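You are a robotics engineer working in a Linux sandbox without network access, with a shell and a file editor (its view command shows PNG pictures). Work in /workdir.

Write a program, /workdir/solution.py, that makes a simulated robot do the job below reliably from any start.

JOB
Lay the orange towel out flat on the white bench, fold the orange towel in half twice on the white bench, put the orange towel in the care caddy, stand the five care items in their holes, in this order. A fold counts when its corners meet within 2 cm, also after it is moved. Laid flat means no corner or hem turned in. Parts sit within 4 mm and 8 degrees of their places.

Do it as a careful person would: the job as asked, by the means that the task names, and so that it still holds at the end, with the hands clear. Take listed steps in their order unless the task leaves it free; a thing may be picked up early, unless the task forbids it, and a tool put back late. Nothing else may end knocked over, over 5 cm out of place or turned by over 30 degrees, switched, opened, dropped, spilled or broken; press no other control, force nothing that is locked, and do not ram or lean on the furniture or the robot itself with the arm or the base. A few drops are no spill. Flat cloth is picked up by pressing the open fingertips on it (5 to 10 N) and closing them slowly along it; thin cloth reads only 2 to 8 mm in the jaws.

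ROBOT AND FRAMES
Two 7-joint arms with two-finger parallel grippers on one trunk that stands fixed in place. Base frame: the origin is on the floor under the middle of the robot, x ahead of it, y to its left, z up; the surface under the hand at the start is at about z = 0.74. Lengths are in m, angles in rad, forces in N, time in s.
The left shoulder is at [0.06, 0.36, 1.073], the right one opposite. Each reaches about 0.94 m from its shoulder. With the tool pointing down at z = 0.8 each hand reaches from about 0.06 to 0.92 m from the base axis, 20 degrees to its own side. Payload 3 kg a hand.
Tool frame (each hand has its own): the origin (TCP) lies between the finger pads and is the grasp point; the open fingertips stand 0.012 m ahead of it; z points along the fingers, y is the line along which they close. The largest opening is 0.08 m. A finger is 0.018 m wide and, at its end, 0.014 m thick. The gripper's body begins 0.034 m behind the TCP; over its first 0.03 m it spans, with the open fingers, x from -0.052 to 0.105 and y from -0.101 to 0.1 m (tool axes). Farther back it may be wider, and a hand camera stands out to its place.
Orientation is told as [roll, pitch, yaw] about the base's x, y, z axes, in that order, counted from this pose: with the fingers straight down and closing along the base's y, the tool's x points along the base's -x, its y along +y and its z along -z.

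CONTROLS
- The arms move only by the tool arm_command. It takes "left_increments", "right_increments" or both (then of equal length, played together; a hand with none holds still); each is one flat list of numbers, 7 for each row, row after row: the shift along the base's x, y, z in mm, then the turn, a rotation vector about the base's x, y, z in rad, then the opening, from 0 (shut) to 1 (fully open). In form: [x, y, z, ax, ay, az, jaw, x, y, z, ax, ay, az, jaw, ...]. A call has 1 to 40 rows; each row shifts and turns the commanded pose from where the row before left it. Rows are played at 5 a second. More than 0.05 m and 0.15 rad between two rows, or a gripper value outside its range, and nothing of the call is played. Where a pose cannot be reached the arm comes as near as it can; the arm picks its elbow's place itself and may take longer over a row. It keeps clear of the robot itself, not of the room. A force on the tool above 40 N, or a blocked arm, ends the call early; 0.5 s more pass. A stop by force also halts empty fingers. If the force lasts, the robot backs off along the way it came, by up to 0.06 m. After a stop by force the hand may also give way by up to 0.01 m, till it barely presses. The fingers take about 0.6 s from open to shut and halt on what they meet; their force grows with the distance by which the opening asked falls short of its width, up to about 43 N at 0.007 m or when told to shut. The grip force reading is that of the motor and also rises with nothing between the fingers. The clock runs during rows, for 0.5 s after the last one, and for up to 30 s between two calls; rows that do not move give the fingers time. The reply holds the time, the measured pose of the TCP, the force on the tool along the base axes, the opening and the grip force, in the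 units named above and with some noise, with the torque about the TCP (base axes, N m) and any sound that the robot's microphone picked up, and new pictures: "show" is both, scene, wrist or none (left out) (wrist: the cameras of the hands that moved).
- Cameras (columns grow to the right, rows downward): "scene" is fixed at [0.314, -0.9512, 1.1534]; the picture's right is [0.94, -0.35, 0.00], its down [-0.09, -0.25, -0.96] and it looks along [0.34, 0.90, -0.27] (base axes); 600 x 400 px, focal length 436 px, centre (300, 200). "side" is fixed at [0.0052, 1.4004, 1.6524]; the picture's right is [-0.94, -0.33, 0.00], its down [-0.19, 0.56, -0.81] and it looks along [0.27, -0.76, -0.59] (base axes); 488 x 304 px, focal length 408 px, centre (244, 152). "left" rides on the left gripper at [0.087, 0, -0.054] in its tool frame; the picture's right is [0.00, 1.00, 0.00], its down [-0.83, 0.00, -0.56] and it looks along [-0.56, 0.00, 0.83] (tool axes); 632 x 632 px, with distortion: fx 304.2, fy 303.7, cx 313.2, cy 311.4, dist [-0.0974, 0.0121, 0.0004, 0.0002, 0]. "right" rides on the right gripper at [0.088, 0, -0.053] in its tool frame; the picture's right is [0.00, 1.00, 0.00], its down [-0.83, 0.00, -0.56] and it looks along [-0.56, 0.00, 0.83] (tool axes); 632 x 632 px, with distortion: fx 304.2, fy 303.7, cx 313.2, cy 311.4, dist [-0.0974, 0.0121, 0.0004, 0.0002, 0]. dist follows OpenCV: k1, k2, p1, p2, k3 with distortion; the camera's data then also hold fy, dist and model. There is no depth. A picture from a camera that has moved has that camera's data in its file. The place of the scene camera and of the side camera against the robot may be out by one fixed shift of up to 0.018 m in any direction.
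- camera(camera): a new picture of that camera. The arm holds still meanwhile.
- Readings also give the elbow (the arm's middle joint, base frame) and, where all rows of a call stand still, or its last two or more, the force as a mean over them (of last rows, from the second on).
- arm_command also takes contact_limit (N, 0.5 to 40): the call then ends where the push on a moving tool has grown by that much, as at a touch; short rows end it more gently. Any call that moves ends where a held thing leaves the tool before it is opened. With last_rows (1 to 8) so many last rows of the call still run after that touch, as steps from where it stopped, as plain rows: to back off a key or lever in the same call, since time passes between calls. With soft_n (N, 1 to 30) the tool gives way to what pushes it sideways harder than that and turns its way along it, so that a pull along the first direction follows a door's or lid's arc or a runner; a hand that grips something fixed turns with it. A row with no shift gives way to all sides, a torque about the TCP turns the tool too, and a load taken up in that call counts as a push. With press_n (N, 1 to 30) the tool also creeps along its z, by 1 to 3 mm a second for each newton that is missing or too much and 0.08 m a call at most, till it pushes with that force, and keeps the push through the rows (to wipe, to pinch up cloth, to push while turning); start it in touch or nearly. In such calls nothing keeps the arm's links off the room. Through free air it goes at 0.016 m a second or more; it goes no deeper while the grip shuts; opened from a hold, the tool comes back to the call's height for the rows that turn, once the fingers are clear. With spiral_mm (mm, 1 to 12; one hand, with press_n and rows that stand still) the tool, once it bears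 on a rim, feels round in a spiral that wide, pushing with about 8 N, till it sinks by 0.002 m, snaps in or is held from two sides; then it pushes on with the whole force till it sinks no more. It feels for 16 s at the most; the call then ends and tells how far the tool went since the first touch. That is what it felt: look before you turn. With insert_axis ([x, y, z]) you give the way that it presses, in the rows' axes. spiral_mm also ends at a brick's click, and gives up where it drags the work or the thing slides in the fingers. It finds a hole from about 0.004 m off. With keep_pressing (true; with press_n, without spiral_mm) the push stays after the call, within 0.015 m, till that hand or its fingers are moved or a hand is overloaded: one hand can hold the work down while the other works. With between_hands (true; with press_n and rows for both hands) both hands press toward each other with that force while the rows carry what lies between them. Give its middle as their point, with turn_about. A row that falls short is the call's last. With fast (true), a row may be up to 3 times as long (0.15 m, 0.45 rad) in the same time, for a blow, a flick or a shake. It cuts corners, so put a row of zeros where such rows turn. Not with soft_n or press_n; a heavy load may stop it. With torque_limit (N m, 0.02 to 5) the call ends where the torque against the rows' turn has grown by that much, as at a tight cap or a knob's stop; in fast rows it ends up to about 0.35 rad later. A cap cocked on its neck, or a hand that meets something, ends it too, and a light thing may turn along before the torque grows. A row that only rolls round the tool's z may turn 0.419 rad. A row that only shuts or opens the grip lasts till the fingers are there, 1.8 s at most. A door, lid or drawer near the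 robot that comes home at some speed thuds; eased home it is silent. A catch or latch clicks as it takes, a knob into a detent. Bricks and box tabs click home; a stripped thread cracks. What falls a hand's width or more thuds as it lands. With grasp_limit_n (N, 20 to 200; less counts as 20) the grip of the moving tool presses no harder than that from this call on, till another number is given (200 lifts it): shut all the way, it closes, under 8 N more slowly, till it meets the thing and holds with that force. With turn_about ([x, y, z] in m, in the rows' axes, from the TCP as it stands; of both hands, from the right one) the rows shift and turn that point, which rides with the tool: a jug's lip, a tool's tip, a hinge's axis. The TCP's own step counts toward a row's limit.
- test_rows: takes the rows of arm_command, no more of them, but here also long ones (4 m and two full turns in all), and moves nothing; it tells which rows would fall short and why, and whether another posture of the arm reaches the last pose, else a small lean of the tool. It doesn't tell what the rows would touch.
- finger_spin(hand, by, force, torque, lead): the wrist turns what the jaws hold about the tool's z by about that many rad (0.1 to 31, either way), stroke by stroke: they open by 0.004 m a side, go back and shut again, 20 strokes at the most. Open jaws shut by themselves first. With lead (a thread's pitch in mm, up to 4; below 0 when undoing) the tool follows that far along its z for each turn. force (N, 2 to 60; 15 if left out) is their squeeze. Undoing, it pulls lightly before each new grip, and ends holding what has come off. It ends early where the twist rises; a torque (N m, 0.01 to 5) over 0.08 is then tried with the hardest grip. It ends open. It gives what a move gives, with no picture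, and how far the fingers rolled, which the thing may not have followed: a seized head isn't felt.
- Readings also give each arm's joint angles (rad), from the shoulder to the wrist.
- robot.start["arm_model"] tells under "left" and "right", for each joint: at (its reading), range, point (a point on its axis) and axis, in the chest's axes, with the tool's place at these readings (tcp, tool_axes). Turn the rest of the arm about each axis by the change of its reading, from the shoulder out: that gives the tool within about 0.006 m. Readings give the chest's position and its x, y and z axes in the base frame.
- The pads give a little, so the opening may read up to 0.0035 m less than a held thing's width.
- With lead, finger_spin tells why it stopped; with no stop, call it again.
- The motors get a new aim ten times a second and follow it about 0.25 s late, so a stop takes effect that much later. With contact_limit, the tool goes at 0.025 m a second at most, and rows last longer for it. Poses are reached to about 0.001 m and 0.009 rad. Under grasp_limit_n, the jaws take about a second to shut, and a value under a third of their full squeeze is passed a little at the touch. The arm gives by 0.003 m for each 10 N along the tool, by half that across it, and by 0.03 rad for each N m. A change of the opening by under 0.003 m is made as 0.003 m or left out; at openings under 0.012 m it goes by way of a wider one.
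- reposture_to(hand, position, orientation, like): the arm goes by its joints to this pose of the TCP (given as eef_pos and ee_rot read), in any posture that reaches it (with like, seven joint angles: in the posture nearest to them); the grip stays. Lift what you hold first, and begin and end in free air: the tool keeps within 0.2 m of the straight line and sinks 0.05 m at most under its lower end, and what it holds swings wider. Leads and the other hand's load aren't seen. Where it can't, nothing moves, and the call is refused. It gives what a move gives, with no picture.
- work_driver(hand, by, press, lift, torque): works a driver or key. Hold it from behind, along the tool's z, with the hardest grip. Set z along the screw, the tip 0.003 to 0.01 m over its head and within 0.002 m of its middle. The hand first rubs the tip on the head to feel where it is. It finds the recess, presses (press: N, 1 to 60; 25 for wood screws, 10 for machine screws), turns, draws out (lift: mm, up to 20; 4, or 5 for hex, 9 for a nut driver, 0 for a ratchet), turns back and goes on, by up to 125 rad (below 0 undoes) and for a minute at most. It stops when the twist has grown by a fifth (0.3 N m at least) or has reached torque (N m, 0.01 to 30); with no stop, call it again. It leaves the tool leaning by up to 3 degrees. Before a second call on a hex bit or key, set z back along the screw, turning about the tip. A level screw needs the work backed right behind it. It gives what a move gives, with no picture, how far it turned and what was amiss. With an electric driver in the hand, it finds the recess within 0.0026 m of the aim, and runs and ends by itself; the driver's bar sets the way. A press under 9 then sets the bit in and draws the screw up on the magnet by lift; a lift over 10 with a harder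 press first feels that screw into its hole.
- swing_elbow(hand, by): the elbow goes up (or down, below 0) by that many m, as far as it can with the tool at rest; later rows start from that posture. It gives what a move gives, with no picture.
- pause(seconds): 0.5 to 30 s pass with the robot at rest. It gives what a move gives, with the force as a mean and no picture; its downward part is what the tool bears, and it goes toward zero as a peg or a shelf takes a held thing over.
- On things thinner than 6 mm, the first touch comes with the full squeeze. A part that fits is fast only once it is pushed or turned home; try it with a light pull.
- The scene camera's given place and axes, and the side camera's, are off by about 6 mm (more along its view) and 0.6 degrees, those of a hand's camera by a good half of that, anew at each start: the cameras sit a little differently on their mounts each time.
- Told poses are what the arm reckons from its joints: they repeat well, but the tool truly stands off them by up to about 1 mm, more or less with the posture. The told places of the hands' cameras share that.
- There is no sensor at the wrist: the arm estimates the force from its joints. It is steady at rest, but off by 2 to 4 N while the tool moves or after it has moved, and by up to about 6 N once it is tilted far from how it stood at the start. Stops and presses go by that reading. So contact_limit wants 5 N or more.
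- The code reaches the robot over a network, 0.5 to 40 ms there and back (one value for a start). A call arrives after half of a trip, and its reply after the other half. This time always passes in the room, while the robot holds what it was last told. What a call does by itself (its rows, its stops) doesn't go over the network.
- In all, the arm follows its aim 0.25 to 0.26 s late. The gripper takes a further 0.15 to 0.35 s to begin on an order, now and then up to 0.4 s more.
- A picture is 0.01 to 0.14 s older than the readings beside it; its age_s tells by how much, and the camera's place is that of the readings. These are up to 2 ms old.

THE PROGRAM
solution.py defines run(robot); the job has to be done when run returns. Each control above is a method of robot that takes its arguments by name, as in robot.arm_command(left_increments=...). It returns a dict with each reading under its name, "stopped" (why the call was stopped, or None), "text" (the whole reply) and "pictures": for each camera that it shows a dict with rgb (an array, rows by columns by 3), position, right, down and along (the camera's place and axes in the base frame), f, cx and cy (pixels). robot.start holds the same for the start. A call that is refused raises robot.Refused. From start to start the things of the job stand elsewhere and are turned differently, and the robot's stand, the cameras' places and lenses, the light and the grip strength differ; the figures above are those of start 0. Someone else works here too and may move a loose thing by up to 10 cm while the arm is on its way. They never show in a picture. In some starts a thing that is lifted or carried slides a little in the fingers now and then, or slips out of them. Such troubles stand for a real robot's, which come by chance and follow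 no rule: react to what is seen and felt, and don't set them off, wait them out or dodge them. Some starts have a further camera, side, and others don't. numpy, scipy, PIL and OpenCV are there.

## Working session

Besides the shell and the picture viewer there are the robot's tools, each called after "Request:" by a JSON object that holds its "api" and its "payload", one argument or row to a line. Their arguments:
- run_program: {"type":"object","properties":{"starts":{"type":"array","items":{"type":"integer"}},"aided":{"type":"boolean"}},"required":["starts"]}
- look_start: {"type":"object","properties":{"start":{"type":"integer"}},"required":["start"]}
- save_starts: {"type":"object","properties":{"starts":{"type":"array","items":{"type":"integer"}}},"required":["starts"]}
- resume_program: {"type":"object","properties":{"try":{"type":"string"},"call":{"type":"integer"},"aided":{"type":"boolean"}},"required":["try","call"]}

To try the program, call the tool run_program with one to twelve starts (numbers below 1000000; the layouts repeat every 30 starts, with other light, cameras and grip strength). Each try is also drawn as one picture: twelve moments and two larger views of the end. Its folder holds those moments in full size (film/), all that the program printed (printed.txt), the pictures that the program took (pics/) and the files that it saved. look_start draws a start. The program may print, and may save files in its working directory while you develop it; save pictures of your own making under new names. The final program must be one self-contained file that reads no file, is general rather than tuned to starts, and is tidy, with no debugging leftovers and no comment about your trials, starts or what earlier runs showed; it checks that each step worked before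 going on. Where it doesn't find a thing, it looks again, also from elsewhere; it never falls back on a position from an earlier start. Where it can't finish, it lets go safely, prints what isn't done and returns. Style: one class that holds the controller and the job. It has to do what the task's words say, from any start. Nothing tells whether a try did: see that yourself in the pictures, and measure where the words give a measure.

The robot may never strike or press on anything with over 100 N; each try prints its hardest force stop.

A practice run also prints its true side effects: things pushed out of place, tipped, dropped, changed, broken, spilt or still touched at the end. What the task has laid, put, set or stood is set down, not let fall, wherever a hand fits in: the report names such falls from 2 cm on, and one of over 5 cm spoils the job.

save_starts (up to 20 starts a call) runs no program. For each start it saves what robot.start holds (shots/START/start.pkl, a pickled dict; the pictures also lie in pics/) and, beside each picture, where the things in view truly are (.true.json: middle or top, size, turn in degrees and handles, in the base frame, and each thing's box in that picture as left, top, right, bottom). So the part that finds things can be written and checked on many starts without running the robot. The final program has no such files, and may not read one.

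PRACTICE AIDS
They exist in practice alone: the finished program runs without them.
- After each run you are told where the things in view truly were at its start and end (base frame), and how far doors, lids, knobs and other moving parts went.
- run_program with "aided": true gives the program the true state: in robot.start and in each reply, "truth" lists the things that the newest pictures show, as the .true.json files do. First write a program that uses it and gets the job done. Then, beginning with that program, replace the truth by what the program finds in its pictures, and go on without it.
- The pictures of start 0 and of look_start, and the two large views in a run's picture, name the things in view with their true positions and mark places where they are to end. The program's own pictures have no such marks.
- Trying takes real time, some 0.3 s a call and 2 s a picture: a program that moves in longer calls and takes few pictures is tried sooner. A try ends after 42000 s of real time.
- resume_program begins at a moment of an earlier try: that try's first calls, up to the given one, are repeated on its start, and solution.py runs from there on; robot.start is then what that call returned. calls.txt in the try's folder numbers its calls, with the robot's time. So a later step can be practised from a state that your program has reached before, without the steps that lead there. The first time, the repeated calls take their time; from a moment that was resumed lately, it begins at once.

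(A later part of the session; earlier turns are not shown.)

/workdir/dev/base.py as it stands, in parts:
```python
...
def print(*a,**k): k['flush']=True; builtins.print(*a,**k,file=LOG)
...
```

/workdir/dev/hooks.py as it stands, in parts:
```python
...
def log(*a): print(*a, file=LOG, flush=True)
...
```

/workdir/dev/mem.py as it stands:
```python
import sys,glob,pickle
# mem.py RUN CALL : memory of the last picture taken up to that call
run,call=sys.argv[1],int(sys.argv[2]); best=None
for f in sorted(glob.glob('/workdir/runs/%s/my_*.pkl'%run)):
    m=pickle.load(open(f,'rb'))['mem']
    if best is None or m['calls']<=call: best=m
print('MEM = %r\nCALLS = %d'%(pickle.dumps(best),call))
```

```bash
cd /workdir/dev; cat > t20.py <<'E'
import glob,re,sys,numpy as np
np.set_printoptions(precision=0,suppress=True,linewidth=220)
def nums(s): return np.array(re.findall(r'-?\d+\.?\d*',s),float)
out={1:[],2:[],3:[]}
for d in sorted(sum([glob.glob('/workdir/runs/%s*'%r) for r in sys.argv[1:]],[])):
    S={}; drops={}
    for l in open(d+'/log.txt'):
        if l.startswith('PARAMS'): P=1000*nums(l)
        if l.startswith('DROP'):
            w=l.split(); drops[w[2]]=(float(w[4]),float(w[6]),float(w[8]),1000*nums(l.split(' at ')[1])[:3])
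        if l.startswith('STATE'):
            n=l.split()[1]; T=np.c_[1000*nums(l.split('|')[1]).reshape(4,2),nums(l.split(' z ')[1].split(']')[0])]; prev=S.get('last'); S[n]=T; S['last']=T; name=d.split('start')[1]
            i=lambda v:str(np.rint(v).astype(int))
            if n=='fold1':
                C=S['carried']
                for h,a,b in (('left',0,3),('right',1,2)):
                    g=drops[h]; out[1].append((P[0],'%s %s H%2.0f F%2.0f gap%2.0f w%.1f g%2.0f z0 %2.0f/%2.0f held%-14s far-tcp%-11s | drop%-14s farmove%-10s zfar %2.0f | miss%s'%(name,h[0],P[0],P[1],*g[:3],S['flat'][a,2],S['flat'][b,2],i(C[a]-g[3]+[0,0,741]),i(C[b,:2]-g[3][:2]),i(np.r_[T[a,:2]-g[3][:2],T[a,2]]),i(T[b,:2]-C[b,:2]),T[b,2],i(T[a]-T[b]))))
            if n=='fold2':
                C=S['carried']; g=drops['right']; t=np.r_[g[3][:2],0]; F=S['fold1']
                out[2].append((P[2],'%s H%2.0f gap%2.0f w%.1f f1 L%s R%s | held NR%s FR%s NL%s FL%s\n       -> NR%s FR%s NL%s FL%s'%(name,P[2],g[0],g[1],i(F[0]-F[3]),i(F[1]-F[2]),*[i(C[k]-t) for k in (1,2,0,3)],*[i(T[k]-t) for k in (1,2,0,3)])))
            if n=='stowed':
                F=S['fold2']; g=drops['right']; rot=lambda v:[v[1],-v[0],v[2]]
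                out[3].append((P[4],'%s H%2.0f gap%2.0f w%.1f before %s after %s FL %s'%(name,P[4],g[0],g[1],' '.join(i(rot(F[k]-F[3])) for k in (1,2,0)),' '.join(i(T[k]-T[3]) for k in (1,2,0)),i(T[3,:2]-g[3][:2]))))
for k in out:
    print('stage',k); print('\n'.join(s for _,s in sorted(out[k],key=lambda o:o[0])))
E
python3 t20.py 046; grep -B3 -A1 "limit at 109" ../runs/046_start430/log.txt | cut -c1-250
```

```text
stage 1
438 l H 8 F14 gap14 w1.9 g24 z0  0/ 0 held[  9   8 -16]  far-tcp[15 19]     | drop[12  7  2]     farmove[-2 -4]    zfar  0 | miss[-1 -8  2]
438 r H 8 F14 gap28 w1.9 g28 z0  0/ 0 held[ -1  -6 -12]  far-tcp[ 17 -21]   | drop[  7 -12  12]  farmove[ 2 -2]    zfar  0 | miss[-12  11  12]
422 l H14 F16 gap28 w2.7 g16 z0  0/ 0 held[-12  12 -23]  far-tcp[12 42]     | drop[46 17  8]     farmove[0 0]      zfar  0 | miss[ 34 -25   8]
422 r H14 F16 gap14 w2.0 g18 z0  4/ 0 held[  1 -17  -2]  far-tcp[ 19 -13]   | drop[ 12 -20   5]  farmove[ 1 -1]    zfar  0 | miss[-8 -6  5]
428 l H14 F16 gap14 w2.0 g 9 z0  0/ 1 held[ -7   1 -24]  far-tcp[24 16]     | drop[ 33 -11  18]  farmove[ 2 -5]    zfar  0 | miss[  7 -22  18]
428 r H14 F16 gap45 w2.0 g24 z0  0/ 5 held[-15  -3 -20]  far-tcp[ 18 -18]   | drop[ 20 -20  16]  farmove[ 0 -1]    zfar  5 | miss[ 2 -1 11]
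438 l H14 F16 gap28 w2.5 g37 z0  0/ 1 held[  0  15 -11]  far-tcp[16 19]     | drop[17 10 23]     farmove[0 2]      zfar  0 | miss[  1 -11  23]
438 r H14 F16 gap45 w1.5 g37 z0  0/ 0 held[ -2 -11 -13]  far-tcp[ 21 -17]   | drop[ 10 -11  11]  farmove[1 1]      zfar  0 | miss[-12   5  11]
440 l H14 F16 gap45 w2.2 g15 z0  0/ 3 held[-12   0 -22]  far-tcp[18 33]     | drop[18 12 24]     farmove[0 0]      zfar  2 | miss[  0 -21  22]
440 r H14 F16 gap14 w2.0 g11 z0  0/ 4 held[-15   2 -21]  far-tcp[ 28 -11]   | drop[15 -4 24]     farmove[ 1 -2]    zfar  6 | miss[-14   9  18]
420 l H20 F19 gap14 w1.3 g16 z0  3/ 0 held[ 0  9 -3]     far-tcp[35 20]     | drop[40  1  1]     farmove[ 3 -6]    zfar  0 | miss[  2 -13   1]
420 r H20 F19 gap45 w2.3 g17 z0  4/ 3 held[  0 -11   1]  far-tcp[ 21 -13]   | drop[ 21 -14   5]  farmove[ 1 -2]    zfar  2 | miss[-1  1  3]
420 l H20 F19 gap28 w1.7 g25 z0  7/ 0 held[ 1 10  2]     far-tcp[22 14]     | drop[28  0  0]     farmove[ 1 -2]    zfar  0 | miss[  5 -12   0]
420 r H20 F19 gap28 w2.5 g24 z0  3/ 6 held[-1 -9 -3]     far-tcp[ 24 -17]   | drop[ 21 -15  17]  farmove[0 0]      zfar  4 | miss[-3  2 13]
424 l H20 F19 gap28 w1.9 g18 z0  6/ 4 held[-1  8  4]     far-tcp[19 16]     | drop[33 16  0]     farmove[-1  2]    zfar  3 | miss[15 -2 -3]
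424 r H20 F19 gap45 w2.2 g27 z0  0/ 4 held[-11  -8 -23]  far-tcp[ 22 -17]   | drop[30 -8 14]     farmove[1 2]      zfar  1 | miss[ 7  7 13]
421 l H28 F22 gap14 w2.0 g29 z0  0/ 2 held[-6 21 -5]     far-tcp[35 28]     | drop[ -2  21 111]  farmove[21  2]    zfar  0 | miss[-58  -9 111]
421 r H28 F22 gap28 w1.4 g23 z0  0/ 0 held[ -2 -14 -15]  far-tcp[ 25 -13]   | drop[17 -2  7]     farmove[ 1 11]    zfar  2 | miss[-9  0  5]
423 l H28 F22 gap28 w2.0 g30 z0  7/ 0 held[ 0 18 -1]     far-tcp[25 15]     | drop[ 57 -15   0]  farmove[ 2 -6]    zfar  0 | miss[ 30 -24   0]
423 r H28 F22 gap14 w2.0 g23 z0  0/ 7 held[  1 -19 -13]  far-tcp[ 23 -14]   | drop[ -4 -21  23]  farmove[ 0 -4]    zfar  6 | miss[-27  -3  17]
428 l H28 F22 gap28 w2.0 g20 z0  7/ 0 held[0 9 0]        far-tcp[23 17]     | drop[25  7  2]     farmove[ 2 -2]    zfar  0 | miss[ 0 -8  2]
428 r H28 F22 gap45 w2.3 g22 z0  0/ 0 held[  0 -14   0]  far-tcp[ 23 -20]   | drop[ 24 -16  13]  farmove[-1  0]    zfar  0 | miss[ 2  4 13]
430 l H28 F22 gap45 w1.9 g22 z0  7/ 0 held[0 5 9]        far-tcp[19 37]     | drop[51 19  0]     farmove[0 0]      zfar  0 | miss[ 32 -18   0]
430 r H28 F22 gap45 w2.0 g24 z0  0/ 0 held[ 1 -8 -5]     far-tcp[ 22 -17]   | drop[ 0 -5 41]     farmove[-1  0]    zfar  0 | miss[-21  12  41]
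440 l H28 F22 gap14 w1.3 g27 z0  2/ 0 held[-1 15 -7]     far-tcp[24 30]     | drop[17 20  3]     farmove[0 0]      zfar  0 | miss[ -7 -10   3]
440 r H28 F22 gap45 w2.0 g27 z0  2/16 held[  1 -20   0]  far-tcp[ 21 -15]   | drop[ 15 -16   7]  farmove[ 3 -2]    zfar  9 | miss[-9  1 -2]
442 l H28 F22 gap45 w1.8 g20 z0  0/11 held[  1  12 -14]  far-tcp[24 16]     | drop[32 -1 14]     farmove[ 3 -1]    zfar  6 | miss[  5 -16   8]
442 r H28 F22 gap14 w2.3 g36 z0  1/ 8 held[ -1 -13  -1]  far-tcp[ 15 -16]   | drop[ 39 -15   8]  farmove[ 1 -2]    zfar  7 | miss[23  3  1]
stage 2
424 H14 gap28 w10.0 f1 L[15 -2 -3] R[ 7  7 13] | held NR[72  5 36] FR[ 45 -20  39] NL[73 23  0] FL[58 25  3]
       -> NR[72 37  0] FR[56 40  9] NL[73 23  0] FL[58 25  1]
428 H14 gap45 w2.6 f1 L[  7 -22  18] R[ 2 -1 11] | held NR[75  4 30] FR[64  0 36] NL[68 -1 13] FL[59 21  0]
       -> NR[77 18  9] FR[69 19 11] NL[71  4 10] FL[59 21  0]
442 H14 gap28 w3.2 f1 L[  5 -16   8] R[23  3  1] | held NR[80 20 39] FR[ 37 -19   5] NL[66 -2 10] FL[58 11  1]
       -> NR[83 35  8] FR[57 35  3] NL[64 -4  7] FL[58 11  0]
420 H22 gap28 w2.5 f1 L[  5 -12   0] R[-3  2 13] | held NR[ 64 -36  27] FR[ 104 -120    0] NL[78 21  0] FL[72 32  0]
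       -> NR[ 71 -11  25] FR[ 104 -121    0] NL[78 21  0] FL[73 32  0]
428 H22 gap14 w3.2 f1 L[ 0 -8  2] R[ 2  4 13] | held NR[ 66 -31  39] FR[ 33 -28   4] NL[73 15  2] FL[72 22  0]
       -> NR[73 50  3] FR[ 60 -15   7] NL[73 15  2] FL[73 22  0]
438 H22 gap14 w5.9 f1 L[-1 -8  2] R[-12  11  12] | held NR[ 59 -20  36] FR[ 58 -36  12] NL[75 15  2] FL[76 23  0]
       -> NR[120  83   0] FR[133  66   9] NL[75 16  2] FL[77 23  0]
438 H22 gap45 w3.1 f1 L[  1 -11  23] R[-12   5  11] | held NR[ 40 -16  47] FR[ 47 -37   6] NL[72 12 20] FL[60 24  0]
       -> NR[ 47 -16  25] FR[ 61 -31   7] NL[75 12 16] FL[60 24  0]
440 H22 gap14 w3.1 f1 L[  0 -21  22] R[-14   9  18] | held NR[54 26 45] FR[ 63 -28  24] NL[74 17 11] FL[64 31  2]
       -> NR[54 46  4] FR[ 74 -13  21] NL[75 18  5] FL[64 31  0]
420 H32 gap28 w4.2 f1 L[  2 -13   1] R[-1  1  3] | held NR[ 65 -19  47] FR[ 56 -17  54] NL[77 15  1] FL[75 27  0]
       -> NR[70 65  4] FR[72 -8 16] NL[78 16  1] FL[75 27  0]
440 H32 gap14 w3.1 f1 L[ -7 -10   3] R[-9  1 -2] | held NR[66 -6 52] FR[ 63 -20  49] NL[68 22  3] FL[75 32  0]
       -> NR[64 50  0] FR[ 69 -11  23] NL[68 22  3] FL[75 32  0]
stage 3
424 H12 gap14 w5.2 before [ 12 -14  -1] [15  2  8] [ -2 -15  -1] after [15  3  1] [15 -4 -6] [-2  9  1] FL [124  64]
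442 H12 gap45 w4.1 before [ 24 -25   8] [24  1  3] [-15  -6   7] after [25 10 -3] [ 19 -10  -2] [-17  -2  -2] FL [134  67]
428 H20 gap14 w3.5 before [ -3 -18   9] [ -2 -10  11] [-17 -12  10] after [ 0  8 -5] [-11   7  -5] [-6 10 -3] FL [138  59]
438 H20 gap45 w5.0 before [-40  13  25] [-55  -1   7] [-12 -15  16] after [23 -2 -5] [  9   6 -14] [ -1  12 -14] FL [118  65]
   PIC 73 #321 right lowest_point ([[0.565, -0.208, 1.145], [0.492, -0.181, 0.952], [0.552, -0.254, 0.744], [0.582, -0.283, 0.837]], 0.09)
< lowest_point [ 0.583 -0.147  0.734] t=644 #321 real=1880
      #322 t=647.1 r[ 0.554 -0.282  0.826  0.341  1.242  1.297] F[-3.8, 3.6, 1.2] w0.0799 g0  Q [-0.24  0.53  0.04  2.3   1.54  1.26 -2.81]
      TEXT ['stopped in row 12 (right hand): the force on the tool passed its limit at 109 N (the readings are from after the stop); the commanded pose is now the measured one']
      #323 t=648.8 r[ 0.554 -0.282  0.826  0.343  1.253  1.301] F[-3.4, 3.9, 1.7] w0.0024 g40  Q [-0.24  0.54  0.04  2.29  1.54  1.27 -2.82]
```

```bash
cd /workdir/dev; ls; wc -l p*.py hooks.py e22.py; cat build.sh
```

```text
base.py
build.sh
crop.py
e1.py
e10.py
e11.py
e12.py
e13.py
e14.py
e15.py
e16.py
e17.py
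e18.py
e19.py
e2.py
e20.py
e21.py
e22.py
e3.py
e4.py
e5.py
e6.py
e7.py
e8.py
e9.py
flow.sh
hooks.py
job.py
kin.py
last.sh
lg.py
lr.sh
mem.py
mont.py
old_p2_v1.txt
old_p2_v2.txt
old_p2_v3.txt
old_p2_v4.txt
old_p2_v5.txt
old_p3_v1.txt
p0_head.py
p1_motion.py
p2_towel.py
p3_fold.py
p5_items.py
p9_tail.py
pin.py
rel.py
seq.py
show.py
spk.py
t1.py
t10.py
t11.py
t12.py
t13.py
t14.py
t15.py
t16.py
t17.py
t18.py
t19.py
t2.py
t20.py
t3.py
t4.py
t5.py
t6.py
t7.py
t8.py
t9.py
util.py
vis.py
  113 p0_head.py
  278 p1_motion.py
  466 p2_towel.py
  143 p3_fold.py
  302 p5_items.py
    7 p9_tail.py
   11 pin.py
   85 hooks.py
   51 e22.py
 1456 total
#!/bin/bash
# build.sh [experiment.py|-] [RUN CALL]  |  build.sh final
cd /workdir/dev
cat p[0-9]_*.py > job.py
if [ "$1" = final ]; then cp job.py ../solution.py; else
  cat job.py hooks.py > ../solution.py
  if [ -n "$1" -a "$1" != - ]; then cat $1 >> ../solution.py; fi
  if [ -n "$2" ]; then python3 mem.py $2 $3 >> ../solution.py; fi
fi
python3 -m py_compile ../solution.py && echo built; date
```

```bash
cd /workdir/dev; cat p0_head.py p1_motion.py
```

```text
"""Lay the orange towel flat, fold it twice, put it in the care caddy, and stand the care items in their holes."""
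from collections import namedtuple
from contextlib import suppress
from itertools import combinations, permutations, product

import cv2
import numpy as np
from scipy.ndimage import gaussian_filter1d
from scipy.spatial.transform import Rotation

HANDS = ("left", "right")
OTHER = {"left": "right", "right": "left"}
SIDE = {"left": 1.0, "right": -1.0}
DOWN = np.diag([-1.0, 1.0, -1.0])       # tool axes with the fingers straight down
OPEN = 0.08                             # widest opening of the jaws
TIP = 0.012                             # fingertips ahead of the TCP
GIVE = 0.0003                           # how far the arm gives along the tool for each newton
BENCH_Z, BOARD_Z = 0.74, 0.748
CAMERA = np.array([0.087, 0.0, -0.054])  # a hand camera's place in its tool's axes
PIXEL = 0.001                           # cell of the top-down maps

TOWEL_LONG, TOWEL_SHORT = 0.392, 0.288
LAYER = 0.0015                          # thickness of the cloth
OVERHANG = 0.032                        # a folded end juts this far over the bench's edge to be taken by its faces
FROM_CORNER, FROM_HEM = 0.017, 0.004    # a corner is pinched this far along its hem and this far inside it
FLAP = 0.018                            # so much of the cloth then stands between the fingers
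PINCH_GAP = 0.036                       # opening of the jaws as they come down on cloth
HEM_SPAN, DIAGONAL_SPAN = 0.355, 0.438  # from hand to hand, with a long hem or a diagonal stretched between them
ELBOW_ROOM = 0.39                       # nearer to its shoulder than this, an arm is too folded to press gently

CADDY_SIZE = (0.316, 0.236)
CADDY_HEIGHT = 0.036
FLOOR_Z, RACK_Z = 0.744, 0.77           # the caddy's floor and the top of its rack
RACK_ALONG = (0.0958, 0.155)            # near and far side of the rack, from the caddy's middle
HOLE_ALONG = 0.1253

# parts: (from, to, width) up from the foot; grip: TCP under the top; hole: its place across the caddy and its width;
# mark: height of the telltale patch; low, high: that patch's log(red / green), log(blue / green) and log(brightness)
Item = namedtuple("Item", "name square parts grip hole mark low high")
ITEMS = (
    Item("green solution bottle", False, ((0, 0.062, 0.036), (0.075, 0.092, 0.0185)), 0.005, (0.0875, 0.0374),
         0.085, (-1.3, -0.3, -1.4), (-0.36, -0.03, 0.4)),
    Item("mini whitener bottle", False, ((0, 0.054, 0.027), (0.064, 0.08, 0.018)), 0.004, (0.039, 0.0284),
         0.073, (-0.8, 0.26, -0.8), (-0.19, 0.75, 0.6)),
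    Item("cedar block", True, ((0, 0.055, 0.032),), 0.006, (-0.087, 0.0336),
         0.054, (0.25, -0.24, -0.45), (0.62, -0.03, 0.4)),
    Item("suede eraser", True, ((0.012, 0.05, 0.023), (0, 0.062, 0.022)), 0.008, (-0.039, 0.0244),
         0.06, (0.015, -0.2, -0.2), (0.11, -0.095, 0.7)),
    Item("round dauber brush", False, ((0, 0.052, 0.0165), (0.058, 0.068, 0.021), (0.068, 0.085, 0.017)), 0.014,
         (0.0, 0.0186), 0.079, (-0.2, -0.3, -5.0), (0.3, 0.3, -0.9)),
)
BRUSH = ITEMS[-1]


def unit(v):
    v = np.asarray(v, float)
    return v / max(np.linalg.norm(v), 1e-9)


def dist(a, b):
    return float(np.linalg.norm(np.asarray(a) - np.asarray(b)))


def cross(a, b):
    return a[..., 0] * b[..., 1] - a[..., 1] * b[..., 0]


def perp(v):
    return np.array([-v[1], v[0]])


def heading(v):
    return float(np.arctan2(v[1], v[0]))


def toward(angle):
    return np.array([np.cos(angle), np.sin(angle)])


def wrap(angle, period=2 * np.pi):
    return (angle + period / 2) % period - period / 2


def pose(xy, z, yaw=0.0, lean=(0.0, 0.0)):
    """A tool pose: place, the way the fingers lean (a level vector, its length in rad) and yaw."""
    return np.array([xy[0], xy[1], z, lean[0], lean[1], yaw], float)


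def tilted(xy, z, yaw, tilt):
    """A pose turned about the line that the jaws close on; a positive tilt lowers the camera."""
    return pose(xy, z, yaw, tilt * toward(yaw))


def axes_of(p):
    return (Rotation.from_rotvec([p[4], -p[3], 0]) * Rotation.from_rotvec([0, 0, p[5]])).as_matrix() @ DOWN


class Unfinished(Exception):
    """A step of the job could not be done."""


class CaddyJob:
    def __init__(self, robot):
        self.robot = robot
        self.state = dict(robot.start)
        self.jaw = {h: min(self.width(h), OPEN) for h in HANDS}
        self.shoulder = {h: np.add(self.state["chest position"], robot.start["arm_model"][h]["point"][1])
                         for h in HANDS}
        self.mount = {h: np.zeros(3) for h in HANDS}    # true less told place of a hand camera, in its own axes
        self.twist = {h: 0.0 for h in HANDS}            # yaw of a hand less the heading of the hem that it holds
        self.near_x = self.right_y = None               # edges of the bench
        self.caddy = None

    # ------------------------------------------------------------------ moving

    def call(self, control, **arguments):
        reply = getattr(self.robot, control)(**arguments)
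        self.state.update(reply)
        return reply

    def width(self, hand):
        return self.state[hand + "_gripper_width"]

    def azimuth(self, hand, xy):
        return heading(np.asarray(xy[:2]) - self.shoulder[hand][:2])

    def middle_yaw(self, hand, xy):
        """The yaw at which the last joint stands in the middle of its range."""
        return self.azimuth(hand, xy) - SIDE[hand] * np.pi / 4

    def here(self, hand):
        place = np.array(self.state[hand + "_eef_pos"], float)
        axes = Rotation.from_euler("xyz", self.state[hand + "_ee_rot"]).as_matrix() @ DOWN
        lean = unit(axes[:2, 2]) * np.arccos(np.clip(-axes[2, 2], -1, 1))
        upright = Rotation.from_rotvec([-lean[1], lean[0], 0]).as_matrix() @ axes
        middle = self.middle_yaw(hand, place)
        return pose(place, place[2], middle + wrap(heading(-upright[:2, 0]) - middle), lean)

    def yaw_for(self, hand, xy, closing, like=None):
        """The yaw that closes the jaws along a line: of the two, the one nearer to `like`."""
        like = self.azimuth(hand, xy) if like is None else like
        return like + wrap(heading(closing) - np.pi / 2 - like, np.pi)

    def allowed_yaw(self, hand, xy, yaw):
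        middle = self.middle_yaw(hand, xy)
        return float(np.clip(yaw, middle - 2.5, middle + 2.5))

    def stretch(self, hand, xy, z, lean=0.0):
        """Distance from shoulder to wrist with the fingers leaning outward by that angle."""
        out = dist(xy[:2], self.shoulder[hand][:2]) - 0.207 * np.sin(lean) - 0.088 * np.cos(lean)
        up = z - self.shoulder[hand][2] + 0.207 * np.cos(lean) - 0.088 * np.sin(lean)
        return float(np.hypot(out, up))

    def reaches(self, hand, xy):
        """Whether the hand can stand upright on the bench there."""
        return 0.215 < self.stretch(hand, xy, BENCH_Z + TIP) < 0.708

    def aloft(self, hand, xy, z, yaw, lean=0.0):
        """A pose in the air, leaning as far as the reach needs."""
        limit = 0.675 if z > BENCH_Z + 0.06 else 0.708
        while lean < 0.7 and self.stretch(hand, xy, z, lean) > limit:
            lean += 0.02
        while lean > -0.5 and self.stretch(hand, xy, z, lean) < 0.225:
            lean -= 0.02
        return pose(xy, z, self.allowed_yaw(hand, xy, yaw), lean * toward(self.azimuth(hand, xy)))

    def play(self, rows, **options):
        """Plays rows for one or both hands; False if a call was stopped."""
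        for hand in rows:
            rows[hand] = [[*row[:6], min(row[6] / OPEN, 1.0)] for row in rows[hand]]
        for first in range(0, len(next(iter(rows.values()))), 40):
            lists = {h + "_increments": [float(v) for row in rows[h][first:first + 40] for v in row] for h in rows}
            if self.call("arm_command", **lists, **options)["stopped"]:
                return False
        return True

    def move(self, paths, step=0.045, rest=0, **options):
        """Takes hands through equally many poses each, in step; True if they all arrived."""
        rows = {h: [] for h in paths}
        at = {h: self.here(h) for h in paths}
        for goals in zip(*paths.values()):
            legs = {h: goal - at[h] for h, goal in zip(paths, goals)}
            count = max(max(np.linalg.norm(d[:3]) / step, (np.linalg.norm(d[3:5]) + abs(d[5])) / 0.14)
                        for d in legs.values())
            count = max(int(np.ceil(count)), 1)
            for h, leg in legs.items():
                for _ in range(count):
                    before, at[h] = at[h], at[h] + leg / count
                    turn = Rotation.from_matrix(axes_of(at[h]) @ axes_of(before).T).as_rotvec()
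                    rows[h].append([*(1000 * leg[:3] / count), *turn, self.jaw[h]])
        for h in paths:
            rows[h] += [[0] * 6 + [self.jaw[h]]] * rest
        return self.play(rows, **options) and all(
            dist(self.here(h)[:3], at[h][:3]) < 0.01 and dist(self.here(h)[3:], at[h][3:]) < 0.1 for h in paths)

    def go(self, hand, *poses, **options):
        return self.move({hand: poses}, **options)

    def raised(self, hand, by):
        return self.here(hand) + [0, 0, by, 0, 0, 0]

    def travel(self, hand, goal, height=BENCH_Z + 0.18):
        """Up to a safe height, across, and down to the goal."""
        start = self.here(hand)
        over = max(height, min(start[2], goal[2]))
        poses = [goal]
        if dist(start[:2], goal[:2]) > 0.03:
            poses = [np.r_[p[:2], over, p[3:]] for p in (start, goal) if p[2] < over - 0.005] + poses
        return self.go(hand, *poses)

    def set_jaws(self, hands, opening, rest=1):
        for hand in hands:
            self.jaw[hand] = opening
        self.play({hand: [[0] * 6 + [opening]] * (1 + rest) for hand in hands})

    def untwist(self, hand):
        """Brings the elbow back over the line from shoulder to hand if it has wandered off."""
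        at = self.here(hand)
        azimuth = self.azimuth(hand, at)
        if abs(self.state[hand + "_joint angles"][2]) > 0.6:
            with suppress(self.robot.Refused):
                self.call("reposture_to", hand=hand, position=list(self.state[hand + "_eef_pos"]),
                          orientation=list(self.state[hand + "_ee_rot"]),
                          like=[azimuth, -0.3, 0.0, 2.3, 0.0, 1.1, azimuth - float(at[5])])

    def park(self, hand, far=False):
        """Takes a hand up and to its own side, out of the other's way."""
        goal = pose((0.42, -0.52 if hand == "right" else 0.66 if far else 0.3), 1.1)
        if dist(self.here(hand), goal) > 0.03:
            self.travel(hand, goal)
            self.untwist(hand)

    # ------------------------------------------------------------------ seeing

    def snap(self, hand):
        picture = dict(self.call("camera", camera=hand)["pictures"][hand])
        picture["axes"] = np.array([picture["right"], picture["down"], picture["along"]], float)
        picture["position"] = picture["position"] + self.mount[hand] @ picture["axes"]
        picture["lens"] = np.array([[picture["f"], 0, picture["cx"] - 0.5],
                                    [0, picture.get("fy", picture["f"]), picture["cy"] - 0.5], [0, 0, 1]])
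        picture["dist"] = np.array(picture.get("dist", np.zeros(5)), float)
        return picture

    def look_down(self, hand, xy, height):
        """A picture from above, with the point in the middle of the part that the fingers leave free."""
        self.jaw[hand] = OPEN
        self.travel(hand, pose((xy[0] + 0.06, xy[1]), BENCH_Z + height - 0.03, 0.0, (-0.3, 0.0)))
        self.untwist(hand)
        return self.snap(hand)

    @staticmethod
    def project(picture, points):
        """Pixels of points in the base frame; far outside the picture for those that it cannot show."""
        local = (np.asarray(points, float) - picture["position"]) @ picture["axes"].T
        depth = np.maximum(local[..., 2], 1e-3)
        x, y = local[..., 0] / depth, local[..., 1] / depth
        k1, k2, p1, p2, k3 = picture["dist"]
        r2 = np.minimum(x * x + y * y, 3.5)
        gain = 1 + r2 * (k1 + r2 * (k2 + r2 * k3))
        u = x * gain + 2 * p1 * x * y + p2 * (r2 + 2 * x * x)
        v = y * gain + 2 * p2 * x * y + p1 * (r2 + 2 * y * y)
        lens = picture["lens"]
        return np.stack([lens[0, 0] * u + lens[0, 2], lens[1, 1] * v + lens[1, 2]], -1)

    def pixels(self, picture, points):
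        return np.clip(np.rint(self.project(picture, points)), 0, len(picture["rgb"]) - 1).astype(int)

    @staticmethod
    def sight_lines(picture, pixels):
        """Directions of pixels in the camera's axes, at unit depth."""
        flat = cv2.undistortPointsIter(np.array(pixels, float).reshape(-1, 1, 2), picture["lens"], picture["dist"],
                                       None, None, (cv2.TERM_CRITERIA_COUNT, 30, 0))[:, 0]
        return np.c_[flat, np.ones(len(flat))]

    def top_down(self, picture, low, high, z, image=None, cell=PIXEL):
        """The picture laid on a level plane between two corners: rows run along x, columns along y."""
        x, y = np.meshgrid(np.arange(low[0], high[0], cell), np.arange(low[1], high[1], cell), indexing="ij")
        pixels = self.project(picture, np.stack([x, y, np.full_like(x, z)], -1)).astype(np.float32)
        return cv2.remap(picture["rgb"] if image is None else image, pixels[..., 0], pixels[..., 1], cv2.INTER_LINEAR)

    @staticmethod
    def balanced(picture):
        """The picture's colours as parts of the bench's white."""
        rgb = cv2.GaussianBlur(picture["rgb"], (0, 0), 0.8).astype(np.float32) + 3
        free = rgb[:380].reshape(-1, 3)
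        return rgb / np.median(free[free.min(1) > np.percentile(free.min(1), 70)], axis=0)

    @staticmethod
    def largest(mask):
        count, labels, stats, _ = cv2.connectedComponentsWithStats(mask.astype(np.uint8))
        return labels == 1 + np.argmax(stats[1:, 4]) if count > 1 else np.zeros(mask.shape, bool)

    @staticmethod
    def opened(mask, size):
        disc = cv2.getStructuringElement(cv2.MORPH_ELLIPSE, (size, size))
        return cv2.morphologyEx(mask.astype(np.uint8), cv2.MORPH_OPEN, disc) > 0

    @staticmethod
    def closed(mask, size):
        disc = cv2.getStructuringElement(cv2.MORPH_ELLIPSE, (size, size))
        return cv2.morphologyEx(mask.astype(np.uint8), cv2.MORPH_CLOSE, disc) > 0

    def calibrate(self, hand, picture):
        """Finds how the camera sits on its mount from where it shows the black pads of the open fingers."""
        value = cv2.GaussianBlur(picture["rgb"], (0, 0), 1).max(2).astype(float)
        pads = []
        for left in (110, 370):
            window = value[350:510, left:left + 160]
            dark, light = np.percentile(window, [5, 50])
            rows, columns = np.nonzero(self.largest(self.opened(window < 0.6 * dark + 0.4 * light, 5)))
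            pads.append((left + columns.mean(), 350 + rows.mean(), len(rows)))
        pads = np.array(pads)
        lines = self.sight_lines(picture, pads[:, :2])
        spacing = lines[1, 0] - lines[0, 0]
        fill = pads[:, 2] / spacing ** 2 / (picture["f"] / 304.2) ** 2
        if np.abs(fill / 3400 - 1).max() > 0.1 or abs(lines[1, 1] - lines[0, 1]) > 0.02:
            return False
        self.mount[hand] = 0.094 * np.array([0.0, 0.417, 1.0]) - 0.094 * 0.945 / spacing * lines.mean(0)
        return True

    def find_bench(self, picture):
        """The near and the right edge of the bench top."""
        low = np.array([0.1, -0.85])
        view = cv2.GaussianBlur(self.top_down(picture, low, (0.8, 0.0), BENCH_Z), (0, 0), 1.5).astype(float) + 1
        value = view.mean(2)
        tint = view / value[..., None]
        pale = (value > 0.8 * np.percentile(value, 85)) & (np.ptp(tint, axis=2) < 0.35)
        white, level = np.median(tint[pale], axis=0), np.median(value[pale])
        top = self.largest(self.opened((np.abs(tint - white).max(2) < 0.09) & (value > 0.62 * level), 15))
        across, along = top.sum(1) > 100, top.sum(0) > 100
        if not (across.any() and along.any()):
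            return False
        self.near_x = low[0] + PIXEL * np.percentile(top[:, along].argmax(0), 30)
        self.right_y = low[1] + PIXEL * np.percentile(top[across].argmax(1), 30)
        return True

    def measure_edge(self):
        """The bench's right edge once more, from close by: things are taken there with little room to spare."""
        low = np.array([self.near_x + 0.2, self.right_y - 0.025])
        view = self.top_down(self.look_down("right", low + 0.025, 0.18), low, low + 0.05, BENCH_Z)
        profile = gaussian_filter1d(np.median(view.min(2), axis=0), 1.0, order=1)
        if profile.max() > 5:
            self.right_y = low[1] + PIXEL * np.argmax(profile)

    def find_caddy(self, picture):
        """Middle and direction of the caddy, from the teal that the picture shows both at its foot and at its rim."""
        low, high = np.array([self.near_x, self.right_y]), (self.near_x + 0.7, self.right_y + 1.0)
        rgb = 150 * self.balanced(picture)
        teal = (rgb[..., 1] > 1.17 * rgb[..., 0]) & (rgb[..., 1] > 0.85 * rgb[..., 2]) & (rgb[..., 0] < 100)
        tray = self.closed(self.largest(self.opened(teal, 3)), 5) | self.opened(rgb.max(2) < 75, 3)
        tray[380:] = False
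        tray = (255 * tray).astype(np.uint8)
        both = [self.top_down(picture, low, high, BENCH_Z + z, tray) > 127 for z in (0.0, CADDY_HEIGHT)]
        cells = np.argwhere(self.largest(self.opened(self.closed(both[0] & both[1], 9), 15)))
        if len(cells) < 100:
            return False
        middle, sides, angle = cv2.minAreaRect(cells.astype(np.float32))
        if np.abs(PIXEL * np.sort(sides)[::-1] - CADDY_SIZE).max() > 0.015:
            return False
        angle = wrap(np.radians(angle) + (0 if sides[0] > sides[1] else np.pi / 2), np.pi)
        self.caddy = {"middle": low + PIXEL * np.array(middle), "along": toward(angle)}
        return True

    def caddy_point(self, along, across):
        return self.caddy["middle"] + along * self.caddy["along"] + across * perp(self.caddy["along"])

    def wall_y(self):
        """How far the caddy stands out to the right."""
        return min(self.caddy_point(s * CADDY_SIZE[0] / 2, -CADDY_SIZE[1] / 2)[1] for s in (-1, 1))

    def look_for_caddy(self):
        for dx, dy in ((0.2, 0.58), (0.25, 0.45), (0.15, 0.7), (0.3, 0.35)):
            if self.find_caddy(self.look_down("left", (self.near_x + dx, self.right_y + dy), 0.42)):
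                return
        raise Unfinished("the caddy was not found")

    def look_for_bench(self):
        if not any(self.find_bench(self.look_down("right", xy, 0.5)) for xy in ((0.5, -0.3), (0.42, -0.4), (0.55, -0.15))):
            raise Unfinished("the bench was not found")

    def survey(self):
        """Calibrates both hand cameras over bare bench, and finds the bench and the caddy."""
        self.park("left")
        self.look_for_bench()
        for hand, across, look in (("right", 0.28, self.measure_edge), ("left", 0.6, self.look_for_caddy)):
            for dx, dy in ((0.0, 0.0), (0.02, -0.07), (0.02, 0.07)):
                self.travel(hand, tilted((self.near_x + 0.36 + dx, self.right_y + across + dy), 0.9, 0.0, -0.15))
                if self.calibrate(hand, self.snap(hand)):
                    break
            look()
            self.park(hand)
```

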